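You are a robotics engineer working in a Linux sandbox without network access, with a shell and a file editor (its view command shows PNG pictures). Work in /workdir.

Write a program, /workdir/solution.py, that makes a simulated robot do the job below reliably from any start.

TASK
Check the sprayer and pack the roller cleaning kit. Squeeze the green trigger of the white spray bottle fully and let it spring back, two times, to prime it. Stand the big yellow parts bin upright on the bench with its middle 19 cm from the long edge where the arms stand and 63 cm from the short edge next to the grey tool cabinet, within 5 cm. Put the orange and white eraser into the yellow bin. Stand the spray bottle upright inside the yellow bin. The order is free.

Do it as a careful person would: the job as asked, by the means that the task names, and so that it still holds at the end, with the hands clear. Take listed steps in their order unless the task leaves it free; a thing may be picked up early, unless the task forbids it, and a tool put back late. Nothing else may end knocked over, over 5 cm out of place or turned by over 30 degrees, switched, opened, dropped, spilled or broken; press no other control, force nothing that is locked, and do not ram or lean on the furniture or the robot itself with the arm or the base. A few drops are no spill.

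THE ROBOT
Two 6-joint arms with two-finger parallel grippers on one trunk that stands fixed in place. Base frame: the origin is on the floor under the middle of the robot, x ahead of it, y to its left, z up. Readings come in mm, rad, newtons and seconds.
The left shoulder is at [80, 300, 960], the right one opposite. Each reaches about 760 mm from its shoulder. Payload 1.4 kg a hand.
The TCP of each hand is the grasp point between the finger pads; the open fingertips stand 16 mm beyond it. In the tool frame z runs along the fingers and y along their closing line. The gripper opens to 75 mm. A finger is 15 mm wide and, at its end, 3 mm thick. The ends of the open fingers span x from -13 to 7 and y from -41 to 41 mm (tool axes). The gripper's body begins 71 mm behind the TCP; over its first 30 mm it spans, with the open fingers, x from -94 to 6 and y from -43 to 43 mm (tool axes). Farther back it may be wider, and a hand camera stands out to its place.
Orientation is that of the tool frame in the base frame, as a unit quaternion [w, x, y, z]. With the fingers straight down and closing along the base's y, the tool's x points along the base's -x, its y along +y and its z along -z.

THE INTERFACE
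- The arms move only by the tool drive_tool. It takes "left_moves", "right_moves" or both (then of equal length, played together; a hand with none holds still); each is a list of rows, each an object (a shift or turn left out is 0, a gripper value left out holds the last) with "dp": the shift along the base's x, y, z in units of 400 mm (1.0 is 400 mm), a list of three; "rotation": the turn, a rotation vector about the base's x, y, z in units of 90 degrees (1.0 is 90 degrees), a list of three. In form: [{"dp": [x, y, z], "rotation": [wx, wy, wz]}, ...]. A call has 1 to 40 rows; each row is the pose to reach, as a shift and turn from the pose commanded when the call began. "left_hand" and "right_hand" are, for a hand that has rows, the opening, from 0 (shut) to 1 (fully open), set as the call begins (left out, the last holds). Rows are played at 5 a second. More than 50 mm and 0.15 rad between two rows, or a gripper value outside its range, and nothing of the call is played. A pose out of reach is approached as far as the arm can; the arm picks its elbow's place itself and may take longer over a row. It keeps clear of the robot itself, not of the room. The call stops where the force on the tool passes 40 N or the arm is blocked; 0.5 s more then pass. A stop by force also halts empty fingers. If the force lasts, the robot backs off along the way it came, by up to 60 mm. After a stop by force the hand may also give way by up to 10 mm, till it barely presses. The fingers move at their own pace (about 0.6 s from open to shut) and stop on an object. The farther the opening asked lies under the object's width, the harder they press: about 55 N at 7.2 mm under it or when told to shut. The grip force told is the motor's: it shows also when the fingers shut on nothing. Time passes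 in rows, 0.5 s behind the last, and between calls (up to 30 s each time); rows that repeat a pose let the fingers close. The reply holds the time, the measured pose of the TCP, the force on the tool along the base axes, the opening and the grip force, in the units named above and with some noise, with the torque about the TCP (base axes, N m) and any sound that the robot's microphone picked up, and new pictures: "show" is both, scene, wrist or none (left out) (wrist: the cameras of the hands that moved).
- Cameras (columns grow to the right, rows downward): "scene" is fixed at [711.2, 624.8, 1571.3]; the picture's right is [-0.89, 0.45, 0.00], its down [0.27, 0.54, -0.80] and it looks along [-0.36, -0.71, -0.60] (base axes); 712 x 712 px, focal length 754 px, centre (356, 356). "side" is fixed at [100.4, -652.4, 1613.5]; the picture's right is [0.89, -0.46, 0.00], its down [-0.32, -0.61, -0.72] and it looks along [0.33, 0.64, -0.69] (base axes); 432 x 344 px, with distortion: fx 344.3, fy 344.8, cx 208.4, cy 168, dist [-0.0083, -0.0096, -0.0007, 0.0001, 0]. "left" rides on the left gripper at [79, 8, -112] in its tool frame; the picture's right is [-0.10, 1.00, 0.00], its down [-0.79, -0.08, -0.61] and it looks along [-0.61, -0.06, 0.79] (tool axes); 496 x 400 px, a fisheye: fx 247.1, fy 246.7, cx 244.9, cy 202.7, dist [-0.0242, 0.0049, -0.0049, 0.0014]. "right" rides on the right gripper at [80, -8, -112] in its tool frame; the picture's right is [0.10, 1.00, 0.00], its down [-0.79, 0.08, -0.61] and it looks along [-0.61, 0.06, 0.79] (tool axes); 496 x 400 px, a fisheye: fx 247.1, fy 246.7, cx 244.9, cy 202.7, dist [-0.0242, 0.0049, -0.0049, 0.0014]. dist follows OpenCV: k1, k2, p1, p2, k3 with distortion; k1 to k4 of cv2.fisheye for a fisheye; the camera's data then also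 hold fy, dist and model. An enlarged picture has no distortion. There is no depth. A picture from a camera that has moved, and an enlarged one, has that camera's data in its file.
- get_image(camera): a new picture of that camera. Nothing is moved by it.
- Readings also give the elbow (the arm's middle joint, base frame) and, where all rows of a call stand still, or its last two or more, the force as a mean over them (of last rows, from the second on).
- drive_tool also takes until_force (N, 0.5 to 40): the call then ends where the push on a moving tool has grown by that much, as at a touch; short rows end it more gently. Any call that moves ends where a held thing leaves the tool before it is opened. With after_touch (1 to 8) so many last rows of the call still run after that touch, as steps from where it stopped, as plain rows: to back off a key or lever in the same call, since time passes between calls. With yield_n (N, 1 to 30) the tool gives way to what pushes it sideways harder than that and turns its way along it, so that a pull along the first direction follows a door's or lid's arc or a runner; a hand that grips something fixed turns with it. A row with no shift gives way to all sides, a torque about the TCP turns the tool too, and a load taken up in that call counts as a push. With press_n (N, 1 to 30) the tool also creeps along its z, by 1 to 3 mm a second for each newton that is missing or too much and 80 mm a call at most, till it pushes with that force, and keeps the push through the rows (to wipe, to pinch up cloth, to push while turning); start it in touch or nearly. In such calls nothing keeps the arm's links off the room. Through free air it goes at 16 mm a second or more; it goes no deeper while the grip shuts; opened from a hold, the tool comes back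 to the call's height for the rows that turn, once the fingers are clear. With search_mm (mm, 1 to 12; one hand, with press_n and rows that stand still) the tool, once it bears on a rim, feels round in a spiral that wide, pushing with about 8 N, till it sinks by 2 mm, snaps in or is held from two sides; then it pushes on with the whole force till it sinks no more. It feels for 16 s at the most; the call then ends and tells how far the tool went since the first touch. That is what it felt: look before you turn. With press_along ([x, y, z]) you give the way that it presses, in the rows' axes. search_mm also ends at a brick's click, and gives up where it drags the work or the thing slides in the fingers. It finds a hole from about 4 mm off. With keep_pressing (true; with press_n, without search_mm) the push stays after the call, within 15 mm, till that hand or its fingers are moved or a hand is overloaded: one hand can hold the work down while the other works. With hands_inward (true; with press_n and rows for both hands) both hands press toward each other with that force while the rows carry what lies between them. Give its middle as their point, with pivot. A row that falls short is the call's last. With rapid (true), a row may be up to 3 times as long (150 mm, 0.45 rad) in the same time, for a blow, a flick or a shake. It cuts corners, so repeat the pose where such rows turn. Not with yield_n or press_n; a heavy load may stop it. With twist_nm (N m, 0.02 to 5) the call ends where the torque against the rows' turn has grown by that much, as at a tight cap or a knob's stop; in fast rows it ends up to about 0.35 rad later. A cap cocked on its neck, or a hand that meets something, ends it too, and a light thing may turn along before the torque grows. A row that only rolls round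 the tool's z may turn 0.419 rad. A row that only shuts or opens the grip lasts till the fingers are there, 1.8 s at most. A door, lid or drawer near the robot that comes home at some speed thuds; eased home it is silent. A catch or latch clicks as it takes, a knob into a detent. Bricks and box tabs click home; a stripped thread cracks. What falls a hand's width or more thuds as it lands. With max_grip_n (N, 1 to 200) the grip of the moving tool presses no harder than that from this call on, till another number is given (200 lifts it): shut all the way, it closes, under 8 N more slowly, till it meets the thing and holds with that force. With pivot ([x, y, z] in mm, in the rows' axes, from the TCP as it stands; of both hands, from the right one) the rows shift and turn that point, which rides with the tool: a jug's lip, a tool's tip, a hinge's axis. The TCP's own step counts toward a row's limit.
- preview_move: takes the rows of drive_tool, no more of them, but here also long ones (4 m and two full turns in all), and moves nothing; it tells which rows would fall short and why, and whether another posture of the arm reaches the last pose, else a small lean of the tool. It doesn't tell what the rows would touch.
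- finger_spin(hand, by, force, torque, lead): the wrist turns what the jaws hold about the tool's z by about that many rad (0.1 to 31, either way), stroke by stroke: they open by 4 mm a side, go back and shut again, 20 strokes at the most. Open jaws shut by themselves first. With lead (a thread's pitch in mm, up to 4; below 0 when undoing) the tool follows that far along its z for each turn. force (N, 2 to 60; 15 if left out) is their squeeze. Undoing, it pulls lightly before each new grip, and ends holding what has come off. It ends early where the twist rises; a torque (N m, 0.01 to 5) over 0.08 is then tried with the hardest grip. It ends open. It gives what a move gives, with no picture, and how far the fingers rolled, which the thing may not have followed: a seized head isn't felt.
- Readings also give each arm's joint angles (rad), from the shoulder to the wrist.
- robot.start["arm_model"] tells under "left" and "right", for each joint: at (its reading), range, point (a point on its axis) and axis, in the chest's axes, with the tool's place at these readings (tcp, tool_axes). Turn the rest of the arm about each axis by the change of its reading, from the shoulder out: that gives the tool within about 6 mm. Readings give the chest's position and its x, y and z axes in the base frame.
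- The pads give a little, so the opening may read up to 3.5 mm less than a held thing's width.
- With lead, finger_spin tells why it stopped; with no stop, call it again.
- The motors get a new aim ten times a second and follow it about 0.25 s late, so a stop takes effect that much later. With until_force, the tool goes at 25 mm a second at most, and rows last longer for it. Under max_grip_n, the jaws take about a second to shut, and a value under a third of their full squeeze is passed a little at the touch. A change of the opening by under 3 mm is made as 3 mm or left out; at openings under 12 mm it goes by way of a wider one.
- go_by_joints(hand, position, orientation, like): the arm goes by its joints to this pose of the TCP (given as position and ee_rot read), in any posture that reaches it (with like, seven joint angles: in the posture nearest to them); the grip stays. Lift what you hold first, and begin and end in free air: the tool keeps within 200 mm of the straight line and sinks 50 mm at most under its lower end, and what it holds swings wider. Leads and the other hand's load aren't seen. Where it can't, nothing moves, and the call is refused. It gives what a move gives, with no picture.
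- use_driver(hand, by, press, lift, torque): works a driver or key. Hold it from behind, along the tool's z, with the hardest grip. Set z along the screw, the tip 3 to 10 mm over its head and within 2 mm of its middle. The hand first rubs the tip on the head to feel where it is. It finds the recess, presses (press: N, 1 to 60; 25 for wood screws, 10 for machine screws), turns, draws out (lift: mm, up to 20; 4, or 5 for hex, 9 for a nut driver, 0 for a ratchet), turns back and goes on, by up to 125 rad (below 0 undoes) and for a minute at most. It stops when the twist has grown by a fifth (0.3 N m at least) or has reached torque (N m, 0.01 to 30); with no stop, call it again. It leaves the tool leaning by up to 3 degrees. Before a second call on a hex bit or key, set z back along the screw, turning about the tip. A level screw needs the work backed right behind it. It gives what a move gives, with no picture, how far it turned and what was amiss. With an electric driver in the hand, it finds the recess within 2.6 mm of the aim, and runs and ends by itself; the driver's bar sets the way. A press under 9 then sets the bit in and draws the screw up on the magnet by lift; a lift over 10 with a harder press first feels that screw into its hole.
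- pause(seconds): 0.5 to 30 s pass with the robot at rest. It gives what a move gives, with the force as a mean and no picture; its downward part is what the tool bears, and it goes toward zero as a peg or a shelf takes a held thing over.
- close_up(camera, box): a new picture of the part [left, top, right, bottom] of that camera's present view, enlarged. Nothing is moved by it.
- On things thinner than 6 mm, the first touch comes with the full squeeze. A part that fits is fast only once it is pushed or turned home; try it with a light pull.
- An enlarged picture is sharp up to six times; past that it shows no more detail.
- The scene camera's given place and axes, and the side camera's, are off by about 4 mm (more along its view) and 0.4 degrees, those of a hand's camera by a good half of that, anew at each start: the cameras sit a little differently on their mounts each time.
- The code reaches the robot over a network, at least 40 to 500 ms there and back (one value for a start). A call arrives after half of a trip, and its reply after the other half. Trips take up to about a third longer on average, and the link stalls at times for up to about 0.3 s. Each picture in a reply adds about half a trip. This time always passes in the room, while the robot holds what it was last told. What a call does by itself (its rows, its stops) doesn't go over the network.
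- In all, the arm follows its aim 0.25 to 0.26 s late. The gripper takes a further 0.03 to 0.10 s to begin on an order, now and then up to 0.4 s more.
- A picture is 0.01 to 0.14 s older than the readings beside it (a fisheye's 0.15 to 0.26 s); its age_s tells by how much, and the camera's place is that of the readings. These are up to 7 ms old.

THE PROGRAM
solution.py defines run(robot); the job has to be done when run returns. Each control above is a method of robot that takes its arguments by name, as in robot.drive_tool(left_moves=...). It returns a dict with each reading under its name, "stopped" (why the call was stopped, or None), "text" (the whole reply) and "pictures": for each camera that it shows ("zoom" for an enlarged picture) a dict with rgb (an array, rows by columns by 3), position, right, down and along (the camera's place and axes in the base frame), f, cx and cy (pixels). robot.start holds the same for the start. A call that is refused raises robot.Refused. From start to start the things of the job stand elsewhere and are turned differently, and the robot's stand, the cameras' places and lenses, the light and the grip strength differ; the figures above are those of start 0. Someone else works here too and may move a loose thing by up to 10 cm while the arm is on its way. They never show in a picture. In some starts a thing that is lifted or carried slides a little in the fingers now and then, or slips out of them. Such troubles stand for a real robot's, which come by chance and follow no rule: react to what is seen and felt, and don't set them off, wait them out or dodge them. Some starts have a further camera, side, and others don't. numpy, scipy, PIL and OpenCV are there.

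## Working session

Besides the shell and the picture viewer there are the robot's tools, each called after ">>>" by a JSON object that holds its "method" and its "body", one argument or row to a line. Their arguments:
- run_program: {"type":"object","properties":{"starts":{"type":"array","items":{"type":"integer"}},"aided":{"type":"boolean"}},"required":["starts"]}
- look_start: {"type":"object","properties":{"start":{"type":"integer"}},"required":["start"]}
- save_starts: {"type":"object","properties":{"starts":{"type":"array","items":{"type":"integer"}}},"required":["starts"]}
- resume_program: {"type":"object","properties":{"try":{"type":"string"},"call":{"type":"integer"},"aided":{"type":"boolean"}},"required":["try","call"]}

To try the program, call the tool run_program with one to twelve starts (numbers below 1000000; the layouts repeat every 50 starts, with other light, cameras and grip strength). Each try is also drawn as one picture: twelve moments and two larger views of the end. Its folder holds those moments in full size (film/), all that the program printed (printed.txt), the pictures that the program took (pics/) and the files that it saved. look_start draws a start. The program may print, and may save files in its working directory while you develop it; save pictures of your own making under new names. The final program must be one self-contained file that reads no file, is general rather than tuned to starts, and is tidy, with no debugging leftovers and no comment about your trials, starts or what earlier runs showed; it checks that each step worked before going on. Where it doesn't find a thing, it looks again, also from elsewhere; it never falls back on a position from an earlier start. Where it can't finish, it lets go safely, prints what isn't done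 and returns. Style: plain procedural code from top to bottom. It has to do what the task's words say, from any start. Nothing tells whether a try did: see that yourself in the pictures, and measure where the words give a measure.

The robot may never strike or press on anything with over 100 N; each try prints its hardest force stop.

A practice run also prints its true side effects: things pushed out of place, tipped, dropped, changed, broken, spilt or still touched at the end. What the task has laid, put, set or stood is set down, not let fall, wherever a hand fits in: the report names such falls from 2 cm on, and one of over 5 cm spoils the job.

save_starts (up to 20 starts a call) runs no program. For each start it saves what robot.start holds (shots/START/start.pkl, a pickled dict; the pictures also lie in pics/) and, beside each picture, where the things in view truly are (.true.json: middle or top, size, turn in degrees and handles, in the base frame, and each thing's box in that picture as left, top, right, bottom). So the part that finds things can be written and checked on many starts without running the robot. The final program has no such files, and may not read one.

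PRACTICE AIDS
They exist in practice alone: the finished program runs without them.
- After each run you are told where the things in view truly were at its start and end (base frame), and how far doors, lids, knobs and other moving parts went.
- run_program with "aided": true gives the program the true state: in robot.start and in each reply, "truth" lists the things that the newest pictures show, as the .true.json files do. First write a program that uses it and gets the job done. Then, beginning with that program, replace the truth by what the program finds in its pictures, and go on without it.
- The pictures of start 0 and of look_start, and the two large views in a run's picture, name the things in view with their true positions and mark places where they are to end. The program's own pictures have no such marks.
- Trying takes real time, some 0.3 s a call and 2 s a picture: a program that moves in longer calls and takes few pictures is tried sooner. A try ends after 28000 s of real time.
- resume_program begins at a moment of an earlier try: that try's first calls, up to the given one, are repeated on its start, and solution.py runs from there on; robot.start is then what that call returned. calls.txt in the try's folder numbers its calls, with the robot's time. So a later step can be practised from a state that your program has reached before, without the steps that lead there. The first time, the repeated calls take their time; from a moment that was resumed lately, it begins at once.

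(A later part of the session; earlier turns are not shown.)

```bash
cd /workdir && cat src/p6_steps.py src/dbg.py build.py
```

```text
# ---------------------------------------------------------------- taking and setting down

def easiest(cell, hand, name, grips, back):
    """The first of the grips that leaves ample room, else the one that leaves most; and that room."""
    pose, best = cell["places"][name], (None, -np.inf)
    for grip in grips:
        room = ease(cell["arms"][hand], [backed(pose @ grip, back), pose @ grip], obstacles_but(cell, name))
        best = max(best, (grip, room), key=lambda item: item[1])
        if room > 15:
            break
    note('easiest', name, best[1], None if best[0] is None else (best[0][:3, 3], best[0][:3, 2]))  #DBG
    return best


def reach_for(cell, hand, name, grip, opening, stops):
    """Bring the open fingers round a thing."""
    travel(cell, hand, backed(cell["places"][name] @ grip, stops[0][0]))
    set_fingers(cell, hand, opening)
    target = home_in(cell, hand, name, grip, stops)
    cell["engaged"][hand] = True
    go(cell, hand, [target], 12, stops[-1][1] * 0.6)


def take(cell, hand, name, opening, widths, load_n):
    """Shut the fingers on a thing and lift it a little. Gives the readings at which it stood."""
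    width = set_fingers(cell, hand, 0)
    if not widths[0] < width < widths[1]:
        set_fingers(cell, hand, opening)
        raise Failed(f"the fingers did not close on the {name}")
    stood = tool_now(cell, hand)
    cell["holds"][hand] = {"name": name, "widths": widths, "opening": opening, "way back": [stood]}
    if load_n:
        bear(cell, hand, load_n)
    carry(cell, hand, [shifted(stood, LIFT * UP)], 10, 8)
    return stood


def holding(cell, hand):
    hold = cell["holds"][hand]
    return hold is not None and hold["widths"][0] < opening_now(cell, hand) < hold["widths"][1]


def carry(cell, hand, poses, step=20.0, within=None):
    hold = cell["holds"][hand]
    go(cell, hand, poses, step, within)
    hold["way back"] = list(poses[::-1]) + hold["way back"]
    if not holding(cell, hand):
        raise Failed(f"the {hold['name']} slipped from the fingers")


def set_down(cell, hand, rest):
    """Lower the held thing to where it rests at these readings, hand its weight over and let go."""
    loaded = cell["loads"][hand] > 0
    go(cell, hand, [shifted(rest, 4 * UP)], 10, 4)
    if loaded:
        bear(cell, hand, 0.0)
    else:
        go(cell, hand, [shifted(rest, -3 * UP)], 5)
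    note_rest(cell, hand, rest)  #DBG
    set_fingers(cell, hand, cell["holds"][hand]["opening"])
    cell["holds"][hand] = None


def withdraw(cell, hand, distance=90.0):
    go(cell, hand, [backed(tool_now(cell, hand), distance)], 18)
    cell["engaged"][hand] = False


def turned_along(arm, stood, before, after):
    """The readings that keep a held thing upright when it goes from one resting pose to another.

    The hand droops in the arm's plane, so its readings have to allow for that plane's turn.
    """
    moved = after @ np.linalg.inv(before) @ stood
    droops = [turn(DROOP * forward(arm, inverse(arm, pose)[0])[2][3]) for pose in (stood, moved)]
    axes = droops[1].T @ moved[:3, :3] @ stood[:3, :3].T @ droops[0] @ stood[:3, :3]
    return make_pose(moved[:3, 3], axes)


def on_bench(pose):
    return make_pose([pose[0, 3], pose[1, 3], BENCH_Z], turn(UP * heading(pose[:3, 0])))


# ---------------------------------------------------------------- the bench

def find_long_edge(cell):
    """A pose on the long edge with x across the bench, from all the first pictures."""
    points = []
    for camera, picture in cell["robot"].start["pictures"].items():
        view = view_of(cell, camera, picture)
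        line = long_edge_in(view)
        if line is not None:
            places = [view["tool"][:3, 3]] if camera in cell["arms"] else [line[0] + 200 * side * line[1] for side in (-1, 1)]
            points += [line[0] + line[1] * ((place - line[0]) @ line[1]) for place in places]
    while len(points) >= 2:
        x, y, _ = np.array(points).T
        slope, offset = np.polyfit(y, x, 1)
        misses = np.abs(x - offset - slope * y)
        if misses.max() < 12:
            return make_pose([offset, 0, BENCH_Z], turn(UP * heading([1, -slope])))
        points.pop(misses.argmax())
    raise Failed("the bench's long edge was not found")


def find_goal(cell):
    """Look at the bench's right-hand end with the right hand, from afar and from near, and measure from there."""
    bench, end = cell["bench"], None
    for along in (-480, -600, -700):
        travel(cell, "right", bench @ make_pose([10, along, 180], hand_axes(-30, 70)))
        end = short_edge_in(look(cell, "right"), bench)
        if end is not None:
            break
    if end is not None:
        along = apply(np.linalg.inv(bench), end)[1]
        note('short edge, far look', end)  #DBG
        travel(cell, "right", bench @ make_pose([40, along + 60, 90], hand_axes(-30, 75)))
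        end = short_edge_in(look(cell, "right"), bench)
    if end is None:
        raise Failed("the bench's short edge was not found")
    along = apply(np.linalg.inv(bench), end)[1]
    cell["goal"] = bench @ make_pose([GOAL_FROM_LONG_EDGE, along + GOAL_FROM_SHORT_EDGE, 0])
    note('short edge', end, 'GOAL', cell['goal'][:3, 3])  #DBG
    tuck(cell, "right")


# ---------------------------------------------------------------- the sprayer

def sprayer_grip(azimuth, along, height):
    """A level grip in the sprayer's frame, with the fingertips a little past its neck."""
    return backed(make_pose([along, 0, height], hand_axes(azimuth, 0)), 6)


TRIGGER_GRIPS = [sprayer_grip(azimuth, 14.5, 200) for azimuth in (90, -90)]
SIDE_GRIPS = [sprayer_grip(azimuth, 0, 200) for azimuth in (90, -90)]
END_GRIPS = [sprayer_grip(azimuth, 0, 206) for azimuth in (0, 180)]
SPRAYER_STOPS = [(90, 15), (35, 4)]
COLLAR_WIDTHS = (28, 37)
SPRAYER_WEIGHT_N = 6.5
LIFT = 32.0


def working_room(cell, pose):
    """How freely the left hand can both squeeze the sprayer and take it lengthwise, with the other work clear."""
    arm, obstacles = cell["arms"]["left"], obstacles_but(cell, "sprayer")
    rooms = [max(ease(arm, [backed(pose @ grip, SPRAYER_STOPS[0][0]), pose @ grip], obstacles) for grip in grips)
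             for grips in (TRIGGER_GRIPS, END_GRIPS)]
    return min(*rooms, (level_gap(pose, cell["places"]["eraser"]) - 150) / 3, (level_gap(pose, cell["goal"]) - 380) / 3)


def take_sprayer(cell, grip):
    opening = 52 if abs(grip[1, 2]) > 0.5 else 68
    reach_for(cell, "left", "sprayer", grip, opening, SPRAYER_STOPS)
    return take(cell, "left", "sprayer", opening, COLLAR_WIDTHS, SPRAYER_WEIGHT_N)


def leave_sprayer(cell, grip):
    """Draw the open hand away from the standing sprayer, by the way that it is seen to stand."""
    tool = tool_now(cell, "left")
    seen = see_from_hand(cell, "left", "sprayer", tool @ np.linalg.inv(grip), 3.0, 40)
    cell["places"]["sprayer"] = on_bench(upright(seen, tool[:3, 3]))
    go(cell, "left", [aim(tool, seen, backed(grip, short)) for short in (15, SPRAYER_STOPS[0][0])], 14)
    cell["engaged"]["left"] = False


def park_sprayer(cell):
    """Stand the sprayer aside, turned so that the left hand can reach both its trigger and its collar."""
    arm, before = cell["arms"]["left"], on_bench(cell["places"]["sprayer"])
    grip, room = easiest(cell, "left", "sprayer", END_GRIPS + SIDE_GRIPS, SPRAYER_STOPS[0][0])
    if room < 0:
        raise Failed("the sprayer's collar is out of reach")
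    wrist = inverse(arm, before @ grip)[0][4]
    options = []
    for across, along, swing in itertools.product((140, 195), (420, 490, 560), (-45, 45)):
        spot = apply(cell["bench"], [across, along, 0])
        after = make_pose(spot, turn(UP * (bearing(cell, "left", spot) + swing - heading(grip[:3, 2]))))
        twist = abs(inverse(arm, after @ grip)[0][4] - wrist)
        options.append((min(working_room(cell, after), 12) - 2 * twist - level_gap(after, before) / 200, after))
    after = max(options, key=lambda option: option[0])[1]
    note('park at', after[:3, 3], heading(after[:3, 0]), [round(o[0]) for o in options])  #DBG
    stood = take_sprayer(cell, grip)
    rest = turned_along(arm, stood, on_bench(cell["places"]["sprayer"]), after)
    carry(cell, "left", [shifted(rest, LIFT * UP)], 16)
    set_down(cell, "left", rest)
    leave_sprayer(cell, grip)


def trigger_pulled(cell, grip):
    """How far the trigger is pulled, in degrees, from the left hand's picture."""
    pose = tool_now(cell, "left") @ np.linalg.inv(grip)
    view = look_closely(cell, "left", apply(pose, SPRAYER["middle"]), 1.7 * SPRAYER["radius"])
    scores = {pulled: fit(view, sprayer_model(pulled), pose, 2.0, 3.0)[1] for pulled in (0, 10, 20)}
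    note('trigger', [round(float(f), 2) for f in scores.values()], _ST.get('cleaner spray trigger', {}).get('now'))  #DBG
    return max(scores, key=scores.get)


def prime_sprayer(cell):
    """Pinch trigger and collar together, to the stop, and let the trigger spring back, twice in all."""
    if working_room(cell, cell["places"]["sprayer"]) < 8:
        park_sprayer(cell)
    grip, room = easiest(cell, "left", "sprayer", TRIGGER_GRIPS, SPRAYER_STOPS[0][0])
    if room < 0:
        raise Failed("the trigger is out of reach")
    reach_for(cell, "left", "sprayer", grip, 75, SPRAYER_STOPS)
    while cell["squeezes"] < SQUEEZES:
        width = set_fingers(cell, "left", 0, 7)
        clicked = "click" in str(cell["now"].get("heard"))
        full = clicked or (45 < width < 54 and trigger_pulled(cell, grip) == 20)
        trigger_pulled(cell, grip)  #DBG
        set_fingers(cell, "left", 75, 7)
        if not full:
            raise Failed("the trigger was not pulled fully")
        cell["squeezes"] += 1
        if trigger_pulled(cell, grip) > 0:
            raise Failed("the trigger has not sprung back")
    leave_sprayer(cell, grip)


# ---------------------------------------------------------------- the bin

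def wall_grip(middle, azimuth, dip, early):
    """A grip on a wall of the bin, so many mm before the middle of its rim, leaning along the wall."""
    axes = hand_axes(azimuth, dip)
    return make_pose(middle - early * direction(azimuth) - 25 * UP - 16 * axes[:, 2], axes)


WALL_GRIPS = ([wall_grip([0, side * 72.8, 125], azimuth, dip, early)
               for dip, early in ((62, 0), (48, 55), (38, 62)) for side in (-1, 1) for azimuth in (0, 180)]
              + [wall_grip([-113, 0, 125], azimuth, dip, early)
                 for dip, early in ((62, 0), (48, 20), (38, 28)) for azimuth in (90, -90)]
              + [wall_grip([113, 0, 72], azimuth, 62, -8) for azimuth in (90, -90)])
BIN_STOPS = [(80, 8)]
WALL_WIDTHS = (0.3, 13)
BIN_WEIGHT_N = 2.5
LAY_DIPS = (66, 61, 56)


def eraser_grip(azimuth, dip):
    """A grip on the eraser with the fingertips just over the bench; across it, a little past its middle."""
    axes = hand_axes(azimuth, dip)
    ahead = 8 if azimuth % 180 == 0 else 0
    return make_pose(ahead * direction(azimuth) + UP * 1.5 - axes @ [7, 0, 16] * UP - axes @ [0, 0, 12] * (1 - UP), axes)


def eraser_lay(dip):
    """The tool's pose in the bin's frame when it lays the eraser down behind the low front."""
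    return make_pose([66, 0, 3], turn(UP * 180)) @ eraser_grip(0, dip)


BIN_LOOKOUT = backed(eraser_lay(52), 160)


def sprayer_way(spot):
    """The tool's poses in the bin's frame from outside the low front to the sprayer's standing on a spot."""
    rest = make_pose([spot[0], spot[1], 3], turn(UP * 180)) @ END_GRIPS[0]
    return [shifted(rest, [205 - spot[0], -spot[1], 100]), shifted(rest, 100 * UP), rest]


def packing_room(cell, pose):
    """How freely the left hand can pack the bin at this pose."""
    ways = (sprayer_way((-38, 0)), [BIN_LOOKOUT, backed(eraser_lay(LAY_DIPS[-1]), 80), eraser_lay(LAY_DIPS[-1])])
    return min(ease(cell["arms"]["left"], [pose @ step for step in way]) for way in ways)


def bin_way(before, after, twist):
    """Poses of the bin from one place to another, turning by twist degrees on the way."""
    return [make_pose(before[:3, 3] + part * (after - before)[:3, 3], turn(UP * part * twist) @ before[:3, :3])
            for part in np.linspace(0, 1, 7)]


def plan_bin_move(cell):
    """A grip and a way that bring the bin to its goal, low front toward the left arm, or else turn it most that way."""
    arm, before = cell["arms"]["right"], on_bench(cell["places"]["bin"])
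    facing = bearing(cell, "left", cell["goal"][:3, 3]) + 180
    spot, stage = cell["goal"][:3, 3] + 8 * direction(facing), apply(cell["goal"], [-55, -110, 0])
    ends = [make_pose(spot, turn(UP * (facing + swing))) for swing in (0, 12, -12, 24, -24, 36)]
    ends = [end for end in ends if packing_room(cell, end) > 8]
    ends += [make_pose(stage, turn(UP * (facing + 15 + side * swing))) for swing in range(0, 180, 15) for side in (1, -1)]
    obstacles = obstacles_but(cell, "bin")
    grips = [grip for grip in WALL_GRIPS if ease(arm, [backed(before @ grip, BIN_STOPS[0][0]), before @ grip], obstacles) > 3]
    for end, grip in itertools.product(ends, grips):
        twist = wrap(heading(end[:3, 0]) - heading(before[:3, 0]))
        way = bin_way(before, end, twist)
        poses = [backed(end @ grip, 50), end @ grip] + [shifted(pose @ grip, LIFT * UP) for pose in way[::-1]]
        if ease(arm, poses, obstacles) > 5:
            note('bin plan', [k for k, g in enumerate(WALL_GRIPS) if g is grip], way[-1][:3, 3], heading(way[0][:3, 0]), heading(way[-1][:3, 0]), ease(arm, poses))  #DBG
            return grip, way
    raise Failed("no way was found to move the bin")


def bin_is_placed(cell):
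    pose = on_bench(cell["places"]["bin"])
    return level_gap(pose, cell["goal"]) < 30 and packing_room(cell, pose) > 0


def move_bin(cell):
    """Take the bin by a side wall with the right hand, carry it to its goal or a stage nearer, and look at it."""
    grip, way = plan_bin_move(cell)
    reach_for(cell, "right", "bin", grip, 50, BIN_STOPS)
    before = on_bench(cell["places"]["bin"])
    stood = take(cell, "right", "bin", 30, WALL_WIDTHS, BIN_WEIGHT_N)
    twist = wrap(heading(way[1][:3, 0]) - heading(way[0][:3, 0])) * (len(way) - 1)
    twist += wrap(heading(way[0][:3, 0]) - heading(before[:3, 0]))
    rests = [turned_along(cell["arms"]["right"], stood, before, pose) for pose in bin_way(before, way[-1], twist)]
    carry(cell, "right", [shifted(rest, LIFT * UP) for rest in rests[1:]], 20)
    set_down(cell, "right", rests[-1])
    withdraw(cell, "right", 70)
    seen = see_from_hand(cell, "right", "bin", way[-1])
    cell["places"]["bin"] = on_bench(upright(seen, tool_now(cell, "right")[:3, 3]))
    tuck(cell, "right")
    cell["watched"] = see_from_hand(cell, "right", "bin", cell["places"]["bin"])


def place_bin(cell):
    for _ in range(4):
        if bin_is_placed(cell):
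            return
        move_bin(cell)
    raise Failed("the bin could not be stood at its place")


def check_bin_unmoved(cell):
    """The resting right hand keeps the placed bin in view."""
    see_from_hand(cell, "right", "bin", cell["watched"], 0.5, 12)


# ---------------------------------------------------------------- packing

ERASER_GRIPS = [eraser_grip(azimuth, dip) for azimuths in ((0, 180), (90, -90))
                for dip in (62, 52, 75, 42) for azimuth in azimuths]
ERASER_STOPS = [(80, 15), (30, 4)]


def inspect_bin(cell):
    """Look into the bin with the left hand. Gives the eraser's pose in the bin's frame, or None."""
    pose = on_bench(cell["places"]["bin"])
    travel(cell, "left", pose @ BIN_LOOKOUT)
    about = tool_now(cell, "left")[:3, 3]
    seen = see_from_hand(cell, "left", "bin", pose)
    cell["places"]["bin"] = on_bench(upright(seen, about))
    view = look_closely(cell, "left", apply(seen, [30, 0, 0]), 130)
    eraser, score = search(view, ERASER, [make_pose(UP * apply(seen, [60, 0, 3])[2])])
    note_fit(cell, 'eraser', view, eraser, score)  #DBG
    if score < 0.6:
        return None
    inside = np.linalg.inv(seen) @ eraser
    note('eraser in bin frame', inside[:3, 3], heading(inside[:3, 0]))  #DBG
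    return inside if abs(inside[0, 3]) < 105 and abs(inside[1, 3]) < 65 else None


def pack_eraser(cell):
    """Pick the eraser up, which also clears the bin's place; place the bin; lay the eraser in it."""
    arm = cell["arms"]["left"]
    grip, room = easiest(cell, "left", "eraser", ERASER_GRIPS, ERASER_STOPS[0][0])
    if room < 0:
        raise Failed("the eraser is out of reach")
    width = 22 if abs(grip[1, 1]) > 0.5 else 62
    reach_for(cell, "left", "eraser", grip, min(75, width + 28), ERASER_STOPS)
    take(cell, "left", "eraser", width + 10, (width - 5, width + 4), 0.0)
    spot = apply(cell["goal"], [-110, 320, 0])
    aside = make_pose(spot, turn(UP * (bearing(cell, "left", spot) - 20))) @ eraser_grip(0, 62)
    carry(cell, "left", [shifted(aside, LIFT * UP)])
    cell["holds"]["left"]["way back"] = [shifted(aside, LIFT * UP), aside]
    place_bin(cell)
    pose = on_bench(cell["places"]["bin"])
    cell["places"]["bin"] = pose
    lay, _ = easiest(cell, "left", "bin", [eraser_lay(dip) for dip in LAY_DIPS], 80)
    over = pose @ BIN_LOOKOUT
    carry(cell, "left", [make_pose([*aside[:2, 3], over[2, 3]], aside[:3, :3]), over], 28)
    rest = home_in(cell, "left", "bin", lay, [(80, 5)])
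    set_down(cell, "left", rest)
    withdraw(cell, "left", 110)


def free_spot(eraser):
    """Where in the bin the sprayer stands farthest from the eraser and the walls."""
    foot = np.array(ring(52, 29, 6, 0.8))
    spots = list(itertools.product(range(-50, 20, 4), range(-32, 33, 4)))
    gaps = [min(distance_to(ERASER, eraser, foot + [x, y, 0]).min() - 4, x + 56, 0.7 * (38 - abs(y))) for x, y in spots]
    note('free spot', spots[int(np.argmax(gaps))], max(gaps))  #DBG
    return spots[int(np.argmax(gaps))]


def pack_sprayer(cell):
    """Take the sprayer lengthwise, bring it in over the low front and stand it behind the eraser."""
    arm = cell["arms"]["left"]
    eraser = inspect_bin(cell)
    if eraser is None:
        raise Failed("the eraser is not in the bin")
    grip, room = easiest(cell, "left", "sprayer", END_GRIPS, SPRAYER_STOPS[0][0])
    if room < 0:
        raise Failed("the sprayer's collar is out of reach")
    stood = take_sprayer(cell, grip)
    before = on_bench(cell["places"]["sprayer"])
    outside, over, rest = (turned_along(arm, stood, before, cell["places"]["bin"] @ step @ np.linalg.inv(grip))
                           for step in sprayer_way(free_spot(eraser)))
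    carry(cell, "left", [shifted(outside, (LIFT - 100) * UP)], 18)
    check_bin_unmoved(cell)
    carry(cell, "left", [outside], 14, 6)
    note_look(cell)  #DBG
    carry(cell, "left", [over], 14, 5)
    note_look(cell)  #DBG
    set_down(cell, "left", rest)
    leave_sprayer(cell, grip)


SQUEEZES = 2


def run(robot):
    try:
        run2(robot)
    finally:
        note_end()


def run2(robot):
    start = robot.start
    hands = ("left", "right")
    cell = {"robot": robot, "now": start, "places": {}, "squeezes": 0,
            "arms": {hand: read_arm(start, hand) for hand in hands},
            "mounts": {hand: np.zeros(3) for hand in hands}, "loads": dict.fromkeys(hands, 0.0),
            "holds": dict.fromkeys(hands), "engaged": dict.fromkeys(hands, False),
            "fixed cameras": [camera for camera in ("scene", "side") if camera in start["pictures"]]}
    cell["first_tools"] = {hand: tool_now(cell, hand) for hand in cell["arms"]}
    cell["bench"] = find_long_edge(cell)
    for hand in cell["arms"]:
        tool = tool_now(cell, hand)
        risen = make_pose([tool[0, 3] - 35, tool[1, 3], max(tool[2, 3], BENCH_Z + 150)], tool[:3, :3])
        go(cell, hand, [risen, tucked(cell, hand)])
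    go(cell, "left", [tucked(cell, "left", 0, -10)])
    measure_mount(cell, "left")
    go(cell, "left", [tucked(cell, "left")])
    for name in MODELS:
        locate(cell, name)
    find_goal(cell)
    prime_sprayer(cell)
    pack_eraser(cell)
    pack_sprayer(cell)
    inspect_bin(cell)
    note_look(cell)  #DBG

import pickle as _pk, time as _tm
_LOG=[]; _ST={}; _MV=[]
np.set_printoptions(precision=1,suppress=True,linewidth=250)
def note(*a):
    with open('dbg.txt','a') as f: print(*a,file=f)
def _truth(r):
    for t in r.get('truth') or []: _ST[t['name']]=t
def _slim(r): return {k:v for k,v in r.items() if k not in('pictures','truth','arm_model','text')}
def note_move(cell,hand,target,move):
    r=cell['now']; _truth(r); tool=tool_now(cell,hand)
    _MV.append(dict(hand=hand,r=_slim(r),move=move,target=target,load=cell['loads'][hand]))
    e='' if target is None else 'err %s %s'%((tool-target)[:3,3],turn_vector(tool[:3,:3]@target[:3,:3].T))
    note('    t%.0f'%r['time_s'],hand[0],tool[:3,3].round(),e,'F',r[hand+'_contact_force'],'op',r[hand+'_opening'],r['stopped'] or '',r.get('heard') or '')
def note_picture(cell,camera,reply):
    _truth(reply); pic=list(reply['pictures'].values())[0]
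    _LOG.append(dict(name=camera,pic=pic,truth=dict(_ST),seen=[t['name'] for t in reply.get('truth') or []],r=_slim(cell['now']),mounts=dict(cell['mounts']),fits=[],loads=dict(cell['loads'])))
_N={'bin':'parts bin','sprayer':'cleaner spray','eraser':'eraser'}
def _ts(name):
    t=_ST.get(_N[name])
    return 'T %s y%s t%s z%s'%([int(c) for c in t['centre'][:2]],t.get('yaw'),t.get('tilt'),t.get('foot_top_z')[0]) if t else ''
def note_fit(cell,name,view,pose,score):
    _LOG[-1]['fits'].append((name,pose,score))
    if pose is None: note('  #%d'%(len(_LOG)-1),_LOG[-1]['name'],name,'none',_ts(name)); return
    u=pose if view['tool'] is None or lean(pose)>25 else upright(pose,view['tool'][:3,3])
    note('  #%d'%(len(_LOG)-1),_LOG[-1]['name'],name,u[:3,3],'y%.0f'%heading(pose[:3,0]),'lean',pose[:2,2]*57.3,'s %.2f'%score,_ts(name))
def note_look(cell):
    if not _ST: return
    look(cell,'right'); note('  #%d'%(len(_LOG)-1),'look',*[n+' '+_ts(n) for n in _N])
def note_rest(cell,hand,rest):
    if not _ST: return
    look(cell,hand); note('  #%d'%(len(_LOG)-1),'REST',(tool_now(cell,hand)-rest)[:3,3],_ts(cell['holds'][hand]['name']))
def note_end():
    _pk.dump(_LOG,open('log.pkl','wb')); _pk.dump(_MV,open('moves.pkl','wb'))
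import glob,sys,re
dbg=len(sys.argv)>1 and sys.argv[1]=='dbg'
s=''.join(open(f).read() for f in sorted(glob.glob('/workdir/src/p[0-9]*.py')))
if dbg: s+=open('/workdir/src/dbg.py').read()
else: s=''.join(l for l in s.splitlines(True) if '#DBG' not in l)
s=re.sub(r'\n{4,}','\n\n\n',s).rstrip()+'\n'
open('/workdir/solution.py','w').write(s)
compile(s,'solution.py','exec')
```

```bash
cd /workdir && python3 build.py dbg && wc -l solution.py && cat dev.py | head -80
```

```text
1327 solution.py
import pickle,cv2,numpy as np,glob,json,os
for f in sorted(glob.glob('/workdir/src/p[0-9]*.py')): exec(compile(open(f).read(),f,'exec'))
def true_pose(T,name,z=860):
    t=T[name]; c=np.array([*t['centre'][:2],z])
    if name=='cleaner spray':
        y=t['yaw']+180; return make_pose(c-3*direction(y),turn(UP*y))
    return make_pose(c,turn(UP*(t['yaw']-(90 if name=='parts bin' else 0))))
def toolpose(r,h):
    q=r[h+'_ee_rot']; return make_pose(r[h+'_position'],Rotation.from_quat([q[1],q[2],q[3],q[0]]).as_matrix())
def draw(view,model,pose,k=1,crop=True,txt='',size=360):
    im=view['rgb'][:,:,::-1].copy()
    pts,pix,nrm=outline(view,model,pose)
    if crop:
        m=apply(pose,model['middle']); c=project(view,m); h=1.3*model['radius']/pixel_size(view,m)
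        k=size/(2*h); A=np.array([[k,0,size/2-k*c[0]],[0,k,size/2-k*c[1]]]); im=cv2.warpAffine(im,A,(size,size),flags=cv2.INTER_CUBIC); pix=pix*k+A[:,2]
    for p in pix: cv2.circle(im,tuple(int(round(x*8)) for x in p),6,(255,0,255),-1,cv2.LINE_AA,3)
    cv2.putText(im,txt,(3,14),0,0.5,(0,255,255),1)
    return im
def grid(ims,out,cols):
    h=max(i.shape[0] for i in ims); w=max(i.shape[1] for i in ims)
    M=np.zeros(((len(ims)+cols-1)//cols*h,cols*w,3),np.uint8)
    for k,i in enumerate(ims): M[k//cols*h:k//cols*h+i.shape[0],k%cols*w:k%cols*w+i.shape[1]]=i
    cv2.imwrite(out,M)
def shot_truth(s):
    T={}
    for f in glob.glob(f'/workdir/shots/{s}/pics/*.true.json'):
        for t in json.load(open(f))['things']: T[t['name']]=t
    return T
np.set_printoptions(precision=1,suppress=True,linewidth=200)
def note(*a): pass
note_move=note_picture=note_fit=note_look=note_rest=note
def logview(l):
    h=l['name']
    if h in('left','right'):
        tool=toolpose(l['r'],h); v=make_view(l['pic'],tool,l['r'][h+'_opening']); v['position']+=tool[:3,:3]@l['mounts'][h]
        return v
    return make_view(l['pic'])
def bottle_truth(T):
    b,t=T['cleaner spray'],T['cleaner spray trigger']
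    y=unit(np.array(t['axis'],float)); d=np.array(t['pivot'])-b['centre']; d-=y*(d@y)
    a=unit(d); c=np.cross(y,a)
    for s in (1,-1):
        ang=np.arctan2(33,113); z=a*np.cos(ang)+s*c*np.sin(ang); x=a*np.sin(ang)-s*c*np.cos(ang)
        if s==1 or z[2]>best[2,2]: best=np.array([x,np.cross(z,x),z]).T
    return make_pose(np.array(b['centre'])-best@[3,0,135],best)
```

>>> {"method": "run_program", "body": {
  "starts": [7],
  "aided": true
}}

```text
start 7: the program crashed; ended at 163 s after 107 calls; force stops 0; side effects: none; picture: runs/007_start7/film.png
truly, at the start (base frame, mm): cleaner spray trigger middle [491.0, 239.0, 1085.0], turned to -0.0 degrees (shut 0.0, open 20.0); parts bin middle [530.0, -270.0, 922.0], turned -90.0 degrees; workbench front strip top [510.0, 150.0, 860.0], turned -90.0 degrees; eraser middle [481.0, 117.0, 866.0], turned -13.0 degrees; cleaner spray middle [525.0, 254.0, 995.0], turned 24.0 degrees; small hex key middle [691.0, -231.0, 861.0], turned -75.0 degrees; yellow disc left tip middle [680.0, -434.0, 861.0], turned to -0.0 degrees (shut 0.0, open 50.0); blue disc right wing middle [695.0, -201.0, 861.0], turned to -0.0 degrees (shut 0.0, open 50.0); yellow disc left wing middle [676.0, -459.0, 861.0], turned to -0.0 degrees (shut 0.0, open 50.0); blue scoring disc middle [701.0, -168.0, 861.0], turned -50.0 degrees; yellow disc right tip middle [705.0, -425.0, 861.0], turned to -0.0 degrees (shut 0.0, open 50.0); light test card middle [685.0, 480.0, 860.0], its own corners [[658.0, 523.0, 860.0], [664.0, 433.0, 860.0], [712.0, 437.0, 860.0], [706.0, 527.0, 860.0]], 100% lying open; blue disc right tip middle [719.0, -210.0, 861.0], turned to -0.0 degrees (shut 0.0, open 50.0); yellow scoring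 disc middle [707.0, -470.0, 861.0], turned 110.0 degrees; tommy bar middle [745.0, -320.0, 863.0], turned 8.0 degrees; yellow disc right wing middle [724.0, -441.0, 861.0], turned to -0.0 degrees (shut 0.0, open 50.0)
truly, at the end (base frame, mm): cleaner spray trigger middle [559.0, 385.0, 1085.0], turned to -0.0 degrees (shut 0.0, open 20.0); parts bin middle [569.0, -50.0, 923.0], turned -125.0 degrees; workbench front strip top [510.0, 150.0, 860.0], turned -90.0 degrees; eraser middle [506.0, -3.0, 870.0], turned -36.0 degrees; cleaner spray middle [582.0, 414.0, 995.0], turned 52.0 degrees; blue scoring disc middle [701.0, -168.0, 861.0], turned -50.0 degrees; blue disc right wing middle [695.0, -201.0, 861.0], turned to -0.0 degrees (shut 0.0, open 50.0); blue disc left wing middle [735.0, -169.0, 861.0], turned to -0.0 degrees (shut 0.0, open 50.0); small hex key middle [691.0, -231.0, 861.0], turned -75.0 degrees; blue disc right tip middle [719.0, -210.0, 861.0], turned to -0.0 degrees (shut 0.0, open 50.0); blue disc left tip middle [739.0, -194.0, 861.0], turned to -0.0 degrees (shut 0.0, open 50.0); right anvil wheel middle [850.0, 10.0, 912.0], turned to -0.0 degrees (shut 0.0, open 360.0); roller sleeve middle [850.0, 141.0, 912.0], slid to 0.0 (shut 0.0, open 55.0); grooved roller middle [850.0, 142.0, 912.0], turned to -0.0 degrees (shut 0.0, open 360.0); plain shaft middle [850.0, 150.0, 912.0], turned to -0.0 degrees (shut 0.0, open 360.0)
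truly, parts that move: cleaner spray trigger turns from 0 (shut) to 20 (open) degrees: -0 at the start, -0 to 20 on the way, -0 at the end; yellow disc left tip turns from 0 (shut) to 50 (open) degrees: -0 at the start, -0 to -0 on the way, -0 at the end; blue disc right wing turns from 0 (shut) to 50 (open) degrees: -0 at the start, -0 to -0 on the way, -0 at the end; yellow disc left wing turns from 0 (shut) to 50 (open) degrees: -0 at the start, -0 to -0 on the way, -0 at the end; yellow disc right tip turns from 0 (shut) to 50 (open) degrees: -0 at the start, -0 to -0 on the way, -0 at the end; blue disc right tip turns from 0 (shut) to 50 (open) degrees: -0 at the start, -0 to -0 on the way, -0 at the end; yellow disc right wing turns from 0 (shut) to 50 (open) degrees: -0 at the start, -0 to -0 on the way, -0 at the end; blue disc left tip turns from 0 (shut) to 50 (open) degrees: -0 at the start, -0 to -0 on the way, -0 at the end
Traceback (most recent call last):
  File "solution.py", line 1264, in run
    run2(robot)
    ~~~~^^^^^^^
  File "solution.py", line 1291, in run2
    pack_sprayer(cell)
    ~~~~~~~~~~~~^^^^^^
  File "solution.py", line 1241, in pack_sprayer
    raise Failed("the eraser is not in the bin")
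<run_path>.Failed: the eraser is not in the bin
```

```bash
cd /workdir && cat runs/007_start7/dbg.txt | cut -c1-200
```

```text
    t3 l [ 295.  300. 1070.] err [-0.3  0.5  0.4] [0.1 0.4 0. ] F [1.0, -0.4, 3.0] op 74.9  
    t6 r [ 294. -300. 1071.] err [-1.2  0.   0.8] [-0.1  0.4  0.2] F [1.2, 0.4, 2.6] op 74.9  
    t9 l [ 295.  299. 1070.] err [-0.2 -1.1 -0.5] [-0.1  0.  -0.2] F [-0.3, 0.0, 2.3] op 74.9  
mount [-1.   0.4  4. ]
    t12 l [ 295.  300. 1068.] err [ 0.4  0.5 -2. ] [-0.  -0.6 -0.3] F [-1.2, -0.4, -2.1] op 74.9  
  #1 scene bin [ 531.4 -270.9  860. ] y-180 lean [ 0. -0.] s 0.98 T [530, -270] y-90.0 t0 z860.0
  #3 scene sprayer [526.5 261.1 860. ] y-156 lean [-0.  0.] s 0.93 T [525, 254] y24.0 t0 z860.0
  #5 scene eraser [482.7 118.4 860. ] y-13 lean [-0.  0.] s 0.90 T [481, 117] y-13.0 t0 z860.0
    t17 r [ 387. -478. 1041.] err [-1.   2.1  0.6] [-0.4 -0.3  0.3] F [-6.0, 2.6, -5.2] op 74.9  
short edge, far look [ 398.9 -693.2  860. ]
    t19 r [ 419. -635.  954.] err [ 1.8 -1.9  4. ] [-0.3 -0.3 -0.6] F [-2.9, 4.2, -2.5] op 74.9  
short edge [ 420.5 -694.5  860. ] GOAL [572.7 -66.  860. ]
    t23 r [ 274. -202. 1065.] err [-0.1  0.6 -4.8] [-0.1  0.9  0.3] F [1.9, -1.5, 3.1] op 74.9  
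easiest sprayer 31.53104545749644 (array([  6.,  -0., 206.]), array([-1.,  0.,  0.]))
park at [582.6 418.  860. ] -122.28109707999646 [6, 10, 7, 10, 7, 10, 8, 11, 7, 10, 7, 10]
    t27 l [ 439.  222. 1071.] err [ 0.3 -0.2  5.3] [-0.4  0.2  0.1] F [-0.9, 0.7, 1.7] op 74.9  
    t29 l [ 439.  222. 1070.]  F [0.7, -0.1, 2.1] op 68.0  
  #8 left sprayer [524.8 254.8 874.2] y-156 lean [-1.2  4.7] s 0.93 T [525, 254] y24.0 t0 z860.0
  home_in 90 off [-10.   -5.4  -4.1] [-0.2  0.6 -4.6]
  home_in 35 off [-10.2  -5.2  50.9] [-0.2  0.6 -4.6]
    t31 l [ 484.  239. 1077.] err [-3.1  1.  -3. ] [0.3 0.1 0.2] F [-4.1, 0.7, -0.1] op 68.0  
    t32 l [ 487.  238. 1080.] err [-0.4 -0.2 -0.7] [ 0.1 -0.1  0.3] F [-4.1, 0.9, -2.5] op 68.0  
  #9 left sprayer [524.2 256.3 873.3] y-156 lean [-1.4  4.8] s 0.94 T [525, 254] y24.0 t0 z860.0
  home_in 35 off [0.1 1.6 0.6] [ 0.4  0.1 -0.1]
    t34 l [ 520.  253. 1080.] err [ 0.9 -0.6  1. ] [-0.2 -0.   0.1] F [-4.7, 0.0, -0.2] op 68.0  
    t36 l [ 520.  254. 1078.]  F [-2.7, 0.1, 0.1] op 32.7  
    t38 l [ 520.  254. 1081.] err [0.1 0.2 2.9] [-0.2 -0.4  0.1] F [-2.0, -0.3, -4.0] op 32.7  
    t40 l [ 524.  252. 1087.] err [  3.1  -1.3 -23.1] [ 0.9  2.8 -0.1] F [1.4, -0.4, -11.4] op 32.7  
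    t41 l [ 521.  252. 1110.] err [ 0.5 -1.6 -0.6] [ 0.   0.6 -0.5] F [1.1, -0.3, -10.1] op 32.7  
    t45 l [ 577.  414. 1126.] err [-3.7  0.8 15.6] [ 1.1 -1.7  0. ] F [-0.9, 0.2, -8.5] op 32.7  
    t47 l [ 581.  414. 1090.] err [0.3 0.7 7.2] [ 0.  -0.6  0.2] F [-0.3, -1.2, -5.1] op 32.7  
    t48 l [ 581.  414. 1082.] err [-0.1  0.2 -0.8] [ 0.1 -0.1  0.2] F [0.2, 0.2, -5.5] op 32.7  
    t51 l [ 581.  414. 1078.] err [-0.3  0.2 -4. ] [-0.1  0.4 -0.1] F [-3.6, -0.7, -1.8] op 32.7  
  #10 REST [-0.4  0.4 -0.8] T [585, 413] y58.0 t1 z860.0
    t52 l [ 582.  414. 1080.]  F [-2.9, -0.2, -1.2] op 67.6  
  #11 left sprayer [581.4 416.  870.7] y-121 lean [-3.3  3. ] s 0.86 T [584, 412] y58.0 t0 z860.0
    t55 l [ 534.  336. 1074.] err [ 2.8  2.1 -2.5] [-0.   0.   0.2] F [4.2, -0.3, 0.1] op 67.6  
easiest sprayer 17.12269708513114 (array([ 14.5,  -6. , 200. ]), array([0., 1., 0.]))
    t61 l [ 491.  452. 1070.] err [-0.6 -1.8 10.2] [-0.2 -0.3  0.1] F [0.3, 0.1, 1.5] op 67.6  
    t63 l [ 491.  452. 1070.]  F [0.1, -0.5, 1.0] op 74.5  
  #12 left sprayer [579.  416.1 870.1] y-121 lean [ 1.  -0.3] s 0.89 T [584, 412] y58.0 t0 z860.0
  home_in 90 off [-0.1  0.6 -2.6] [ 0.   1.3 -0.4]
  home_in 35 off [ 0.1  0.5 52.4] [ 0.   1.3 -0.4]
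    t65 l [ 531.  427. 1068.] err [-5.   2.  -2.2] [-0.5  0.   0.2] F [-3.7, -2.3, 0.3] op 74.5  
    t66 l [ 537.  425. 1070.] err [ 0.5 -0.4 -0.5] [-0.1  0.  -0.2] F [-3.2, -3.2, -1.1] op 74.5  
  #13 left sprayer [580.  412.8 869.9] y-122 lean [ 1.  -0.3] s 0.90 T [584, 412] y58.0 t0 z860.0
  home_in 35 off [-0.4 -1.5  1.7] [ 0.8 -0.   0. ]
    t68 l [ 566.  404. 1071.] err [-0.8  0.6  1.1] [-0.1  0.2  0.1] F [-5.0, -1.7, -0.4] op 74.5  
    t70 l [ 568.  406. 1070.]  F [-2.8, -1.2, 0.4] op 52.4  click
trigger [0.73, 0.72, 0.84] 20.0
    t73 l [ 567.  404. 1070.]  F [-2.4, -0.1, -0.8] op 74.5  
trigger [0.83, 0.67, 0.59] -0.0
    t75 l [ 568.  406. 1070.]  F [-2.3, -1.6, -0.6] op 52.4  click
trigger [0.71, 0.68, 0.83] 20.0
    t78 l [ 567.  404. 1070.]  F [-1.6, 0.9, 1.8] op 74.9  
trigger [0.82, 0.66, 0.57] -0.0
  #18 left sprayer [578.4 413.5 869.5] y-128 lean [ 0.6 -0.2] s 0.83 T [582, 413] y52.0 t0 z860.0
    t81 l [ 500.  461. 1060.] err [ 5.7 -0.6 -9. ] [-0.5  1.   0.2] F [3.8, 2.0, -0.4] op 74.9  
easiest eraser 45.71946301761711 (array([ 2.4,  0. , 18.9]), array([ 0.5,  0. , -0.9]))
    t87 l [443. 128. 958.] err [-5.6  2.   8. ] [ 0.  -0.3 -1.1] F [-3.6, 2.2, -1.3] op 74.9  
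    t89 l [443. 129. 957.]  F [-2.8, 1.1, -1.1] op 50.2  
  #19 left eraser [499.6 109.  863.7] y-11 lean [1.1 1.5] s 0.71 T [481, 117] y-13.0 t0 z860.0
  home_in 80 off [-19.8  -7.6  14.8] [ 0.2  1.  -3.9]
    t90 l [467. 114. 955.] err [ 1.8 -1.8  1.7] [ 0.2 -0.6 -0.3] F [-4.3, 3.2, -1.8] op 50.2  
  #20 left eraser [493.3 109.4 866.7] y-11 lean [1.4 1.6] s 0.74 T [481, 117] y-13.0 t0 z860.0
  home_in 80 off [ 6.8  0.5 -5. ] [ 0.2  0.9 -0.6]
  home_in 30 off [ 6.7  1.7 45. ] [ 0.2  0.9 -0.6]
    t92 l [481. 109. 914.] err [-0.7 -3.   2.2] [0.2 0.3 0. ] F [-2.4, 1.7, 0.4] op 50.2  
  #21 left eraser [493.6 110.2 864.8] y-11 lean [1.9 1.4] s 0.70 T [481, 117] y-13.0 t0 z860.0
  home_in 30 off [1.6 4.  3.7] [-0.   0.1 -0.1]
    t93 l [483. 113. 911.] err [0.9 0.6 0.7] [-0.  -0.3  0.4] F [-0.5, -0.4, 1.2] op 50.2  
  #22 left eraser [494.  110.  864.4] y-11 lean [2.5 1.3] s 0.70 T [481, 117] y-13.0 t0 z860.0
  home_in 30 off [ 0.8 -0.9  0.8] [0.2 1.  0.4]
    t95 l [493. 110. 882.] err [-3.6  0.8 -1.3] [-0.3  0.3  0.1] F [-5.8, 1.2, 1.1] op 50.2  
    t96 l [496. 110. 882.] err [-0.5  0.6 -1.6] [ 0.2  0.7 -0.3] F [-4.5, 2.0, 0.4] op 50.2  
    t98 l [498. 109. 882.]  F [-1.6, 0.4, 1.1] op 21.3  
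    t100 l [496. 111. 901.] err [ -2.2   1.3 -13.1] [ 0.6  1.4 -0. ] F [-0.4, -0.8, -3.5] op 21.3  
    t102 l [499. 110. 912.] err [ 0.3  0.4 -2.6] [0.1 0.1 0. ] F [0.7, 0.2, -2.4] op 21.3  
    t104 l [470. 253. 919.] err [ 2.1 -0.9  7.7] [-0.5 -0.2  0.1] F [6.0, -1.5, -1.2] op 21.3  
bin plan [7] [566.2 -61.4 860. ] -179.8248518304639 144.4788404052785 10.985212147815874
    t107 r [ 413. -345. 1036.] err [ 0.5 -0.9  4.4] [-0.3 -0.7 -0.6] F [-0.5, 1.0, 0.7] op 74.9  
    t109 r [ 413. -345. 1036.]  F [0.3, 0.5, 1.4] op 50.2  
  #23 right bin [ 530.1 -274.1  852.5] y-179 lean [ 3.  -0.6] s 0.95 T [530, -270] y-90.0 t0 z860.0
  home_in 80 off [ 8.8 -4.1  8.3] [-1.9  3.8 -0.4]
    t110 r [ 413. -349. 1021.] err [ 0.4  0.6 -2.8] [ 0.1 -0.1 -0.1] F [0.9, 0.5, 0.7] op 50.2  
  #24 right bin [ 529.3 -272.8  856.3] y180 lean [3.2 0.4] s 0.96 T [530, -270] y-90.0 t0 z860.0
  home_in 80 off [-1.7  4.1 -7. ] [1.9 0.4 0.4]
    t111 r [ 410. -346. 1024.] err [ 0.7 -1.  -3.9] [0.3 0.6 0.9] F [-1.5, -0.6, -1.7] op 50.2  
  #25 right bin [ 529.6 -269.1  855.5] y-180 lean [3.1 0.6] s 0.95 T [530, -270] y-90.0 t0 z860.0
  home_in 80 off [-2.3  3.  -2.1] [ 0.5 -0.7 -0.2]
    t114 r [ 462. -342.  974.] err [-1.9  0.6  6.8] [ 0.1 -0.1 -0.3] F [-3.7, -1.1, -0.7] op 50.2  
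    t115 r [ 465. -342.  968.] err [0.3 0.1 0.8] [ 0.1 -0.3 -0.3] F [0.1, -0.6, 0.9] op 50.2  
    t117 r [ 465. -341.  967.]  F [-2.2, 0.6, 0.9] op 2.7  
    t120 r [ 465. -342.  967.] err [ 0.2 -0.2  0.3] [ 0.3 -0.3 -0. ] F [0.4, -0.5, 0.4] op 2.7  
    t122 r [ 457. -344.  983.] err [ -7.9  -2.5 -15.6] [-1.3  2.8  0. ] F [-1.3, -0.1, -5.5] op 2.7  
    t123 r [ 463. -344.  996.] err [-1.7 -2.4 -2.4] [-1.1  1.2  0.3] F [-4.6, 0.5, -8.0] op 2.7  
    t127 r [ 471.  -81. 1007.] err [-0.3  0.5  8. ] [-2.  -0.6  1.2] F [-3.5, -4.7, -6.7] op 2.7  
    t129 r [478. -81. 977.] err [6.4 0.5 6.2] [-1.2 -2.3 -0.5] F [4.5, 3.8, 1.2] op 2.7  
    t131 r [478. -83. 977.] err [ 6.1 -1.2  6.3] [-0.2 -2.5 -0.7] F [3.6, 4.3, 2.4] op 2.7  
    t132 r [477. -83. 978.] err [ 5.1 -1.1  6.8] [ 0.1 -2.  -0.6] F [-1.1, 0.7, -1.1] op 2.7  
    t134 r [476. -83. 977.] err [ 4.9 -1.   6.5] [ 0.  -1.8 -0.4] F [1.1, 0.8, 0.2] op 2.7  
    t135 r [475. -82. 977.] err [3.7 0.2 5.8] [ 0.1 -1.4 -0.2] F [-2.7, -3.5, 0.6] op 2.7  
    t136 r [474. -82. 974.] err [2.1 0.  2.9] [ 0.2 -0.5  0.1] F [-0.9, -1.4, 1.9] op 2.7  
    t138 r [473. -81. 971.] err [-0.9  1.3 -2.4] [-0.   0.6  0.3] F [0.4, 0.6, 5.6] op 2.7  
  #26 REST [1.2 1.3 4.5] T [570, -53] y-126.0 t4 z860.0
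    t140 r [459. -73. 955.]  F [-2.7, -2.3, 0.6] op 29.6  
    t142 r [ 425.  -57. 1003.] err [ -3.1  -3.5 -11.9] [-0.6  1.9 -0.3] F [-0.3, -1.9, -0.7] op 29.6  
  #27 right bin [565.4 -54.2 864.3] y145 lean [2.  1.4] s 0.96 T [568, -50] y-125.0 t0 z860.0
    t145 r [ 272. -201. 1072.] err [-2.2  1.7  1.5] [-0.1  0.1 -0.6] F [-0.2, 0.6, 1.9] op 29.6  
  #28 right bin [565.7 -58.3 847.4] y143 lean [0.4 1.6] s 0.96 T [568, -50] y-125.0 t0 z860.0
easiest bin 36.26645240361654 (array([63.8,  0. , 21.9]), array([-0.5,  0. , -0.9]))
    t149 l [ 431.   42. 1011.] err [-0.3  2.3  3.7] [-0.2 -0.2 -0.4] F [1.6, -0.7, -0.1] op 20.9  
  #29 left bin [569.6 -52.  869.2] y147 lean [-0.9  2.9] s 0.80 T [568, -50] y-125.0 t0 z860.0
  home_in 80 off [-20.1  -0.5  79.7] [ 0.2  6.9 -3. ]
    t151 l [486.   3. 965.] err [ 2.2 -0.7  3.8] [-0.2 -1.2 -0.2] F [-8.7, 6.2, -2.8] op 20.9  
  #30 left bin [567.7 -53.2 866.9] y147 lean [-0.8  2.7] s 0.87 T [568, -50] y-125.0 t0 z860.0
  home_in 80 off [ 6.  -2.7  3.4] [ 0.2  1.3 -0.4]
    t152 l [483.   3. 960.] err [1.2 0.3 1.1] [-0.1 -0.2  0.1] F [-1.5, 0.7, 0.2] op 20.9  
  #31 left bin [566.9 -54.  866.9] y147 lean [-0.9  2.6] s 0.88 T [568, -50] y-125.0 t0 z860.0
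  home_in 80 off [ 1.6 -1.7  0.4] [0.1 0.2 0.2]
    t155 l [514. -20. 890.] err [ 0.6 -0.8 -2.8] [0.1 0.3 0.3] F [0.6, -0.1, 0.5] op 20.9  
    t156 l [515. -21. 889.] err [ 1.9 -2.1  3.4] [-0.3 -0.3  0.2] F [5.3, -3.5, 3.1] op 20.9  
  #32 REST [ 1.9 -2.1  0.4] T [505, -4] y-35.0 t5 z864.0
    t158 l [515. -22. 889.]  F [4.6, -2.7, 2.5] op 31.9  
    t161 l [467.  13. 972.] err [ -1.   -0.1 -10.7] [ 0.7  1.  -0. ] F [5.2, -3.9, 1.6] op 31.9  
    t162 l [ 428.   37. 1009.] err [-1.5  1.5  1.5] [0.1 0.6 0.1] F [7.2, -4.3, 3.1] op 31.9  
  #33 left bin [569.  -51.8 869.8] y147 lean [-0.7  2.9] s 0.97 T [569, -50] y-125.0 t0 z860.0
  #34 left eraser none T [506, -3] y-36.0 t0 z864.0
```

View /workdir/runs/007_start7/film.png

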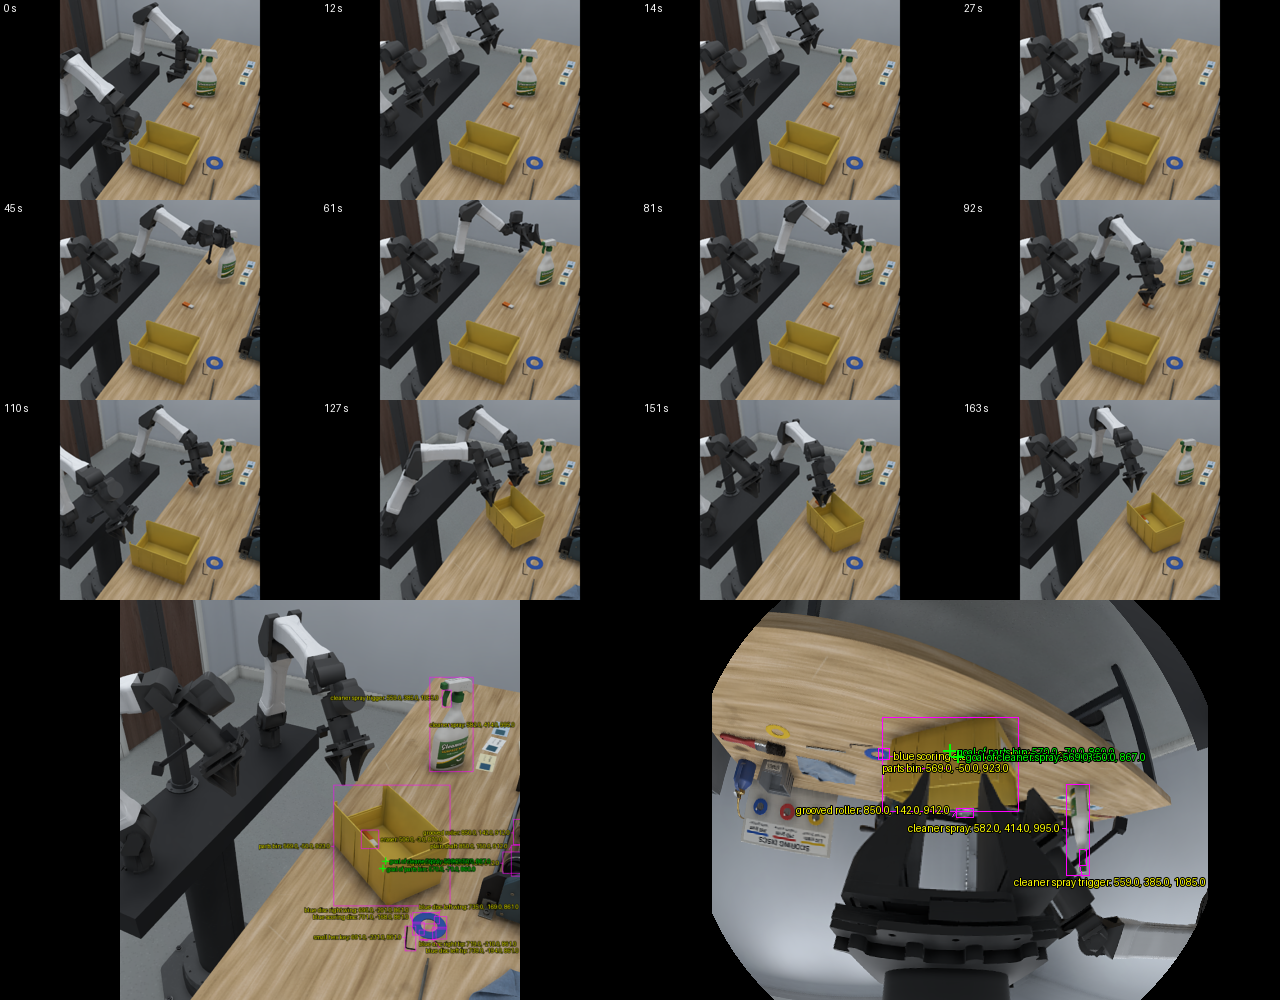

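```bash
cd /workdir && cat showfit.py && python3 showfit.py runs/007_start7 3 420 19 21 22 29 31 32 33 34 28
```

```text
import sys
from dev import *
def showfits(run, idx, out, cols=3, size=420, crop=False):
    L=pickle.load(open(run+'/log.pkl','rb'))
    ims=[]
    for i in idx:
        l=L[i]; h=l['name']
        if h in('left','right'):
            tool=toolpose(l['r'],h); v=make_view(l['pic'],tool,l['r'][h+'_opening']); v['position']+=tool[:3,:3]@l['mounts'][h]
        else: v=make_view(l['pic'])
        im=v['rgb'][:,:,::-1].copy(); k=size/im.shape[1]; im=cv2.resize(im,None,fx=k,fy=k,interpolation=cv2.INTER_AREA)
        txt=f'{i} {h}'
        for name,pose,score in l['fits']:
            if pose is None: continue
            for p in outline(v,MODELS[name],pose)[1]: cv2.circle(im,tuple(int(round(((x+.5)*k-.5)*8)) for x in p),6,(255,0,255),-1,cv2.LINE_AA,3)
            txt+=' %s %.2f'%(name,score)
        cv2.putText(im,txt,(3,14),0,0.5,(0,255,255),1); ims.append(im)
    grid(ims,out,cols)
if __name__=='__main__':
    showfits(sys.argv[1],[int(a) for a in sys.argv[4:]],'v/f.png',int(sys.argv[2]),int(sys.argv[3]))
```

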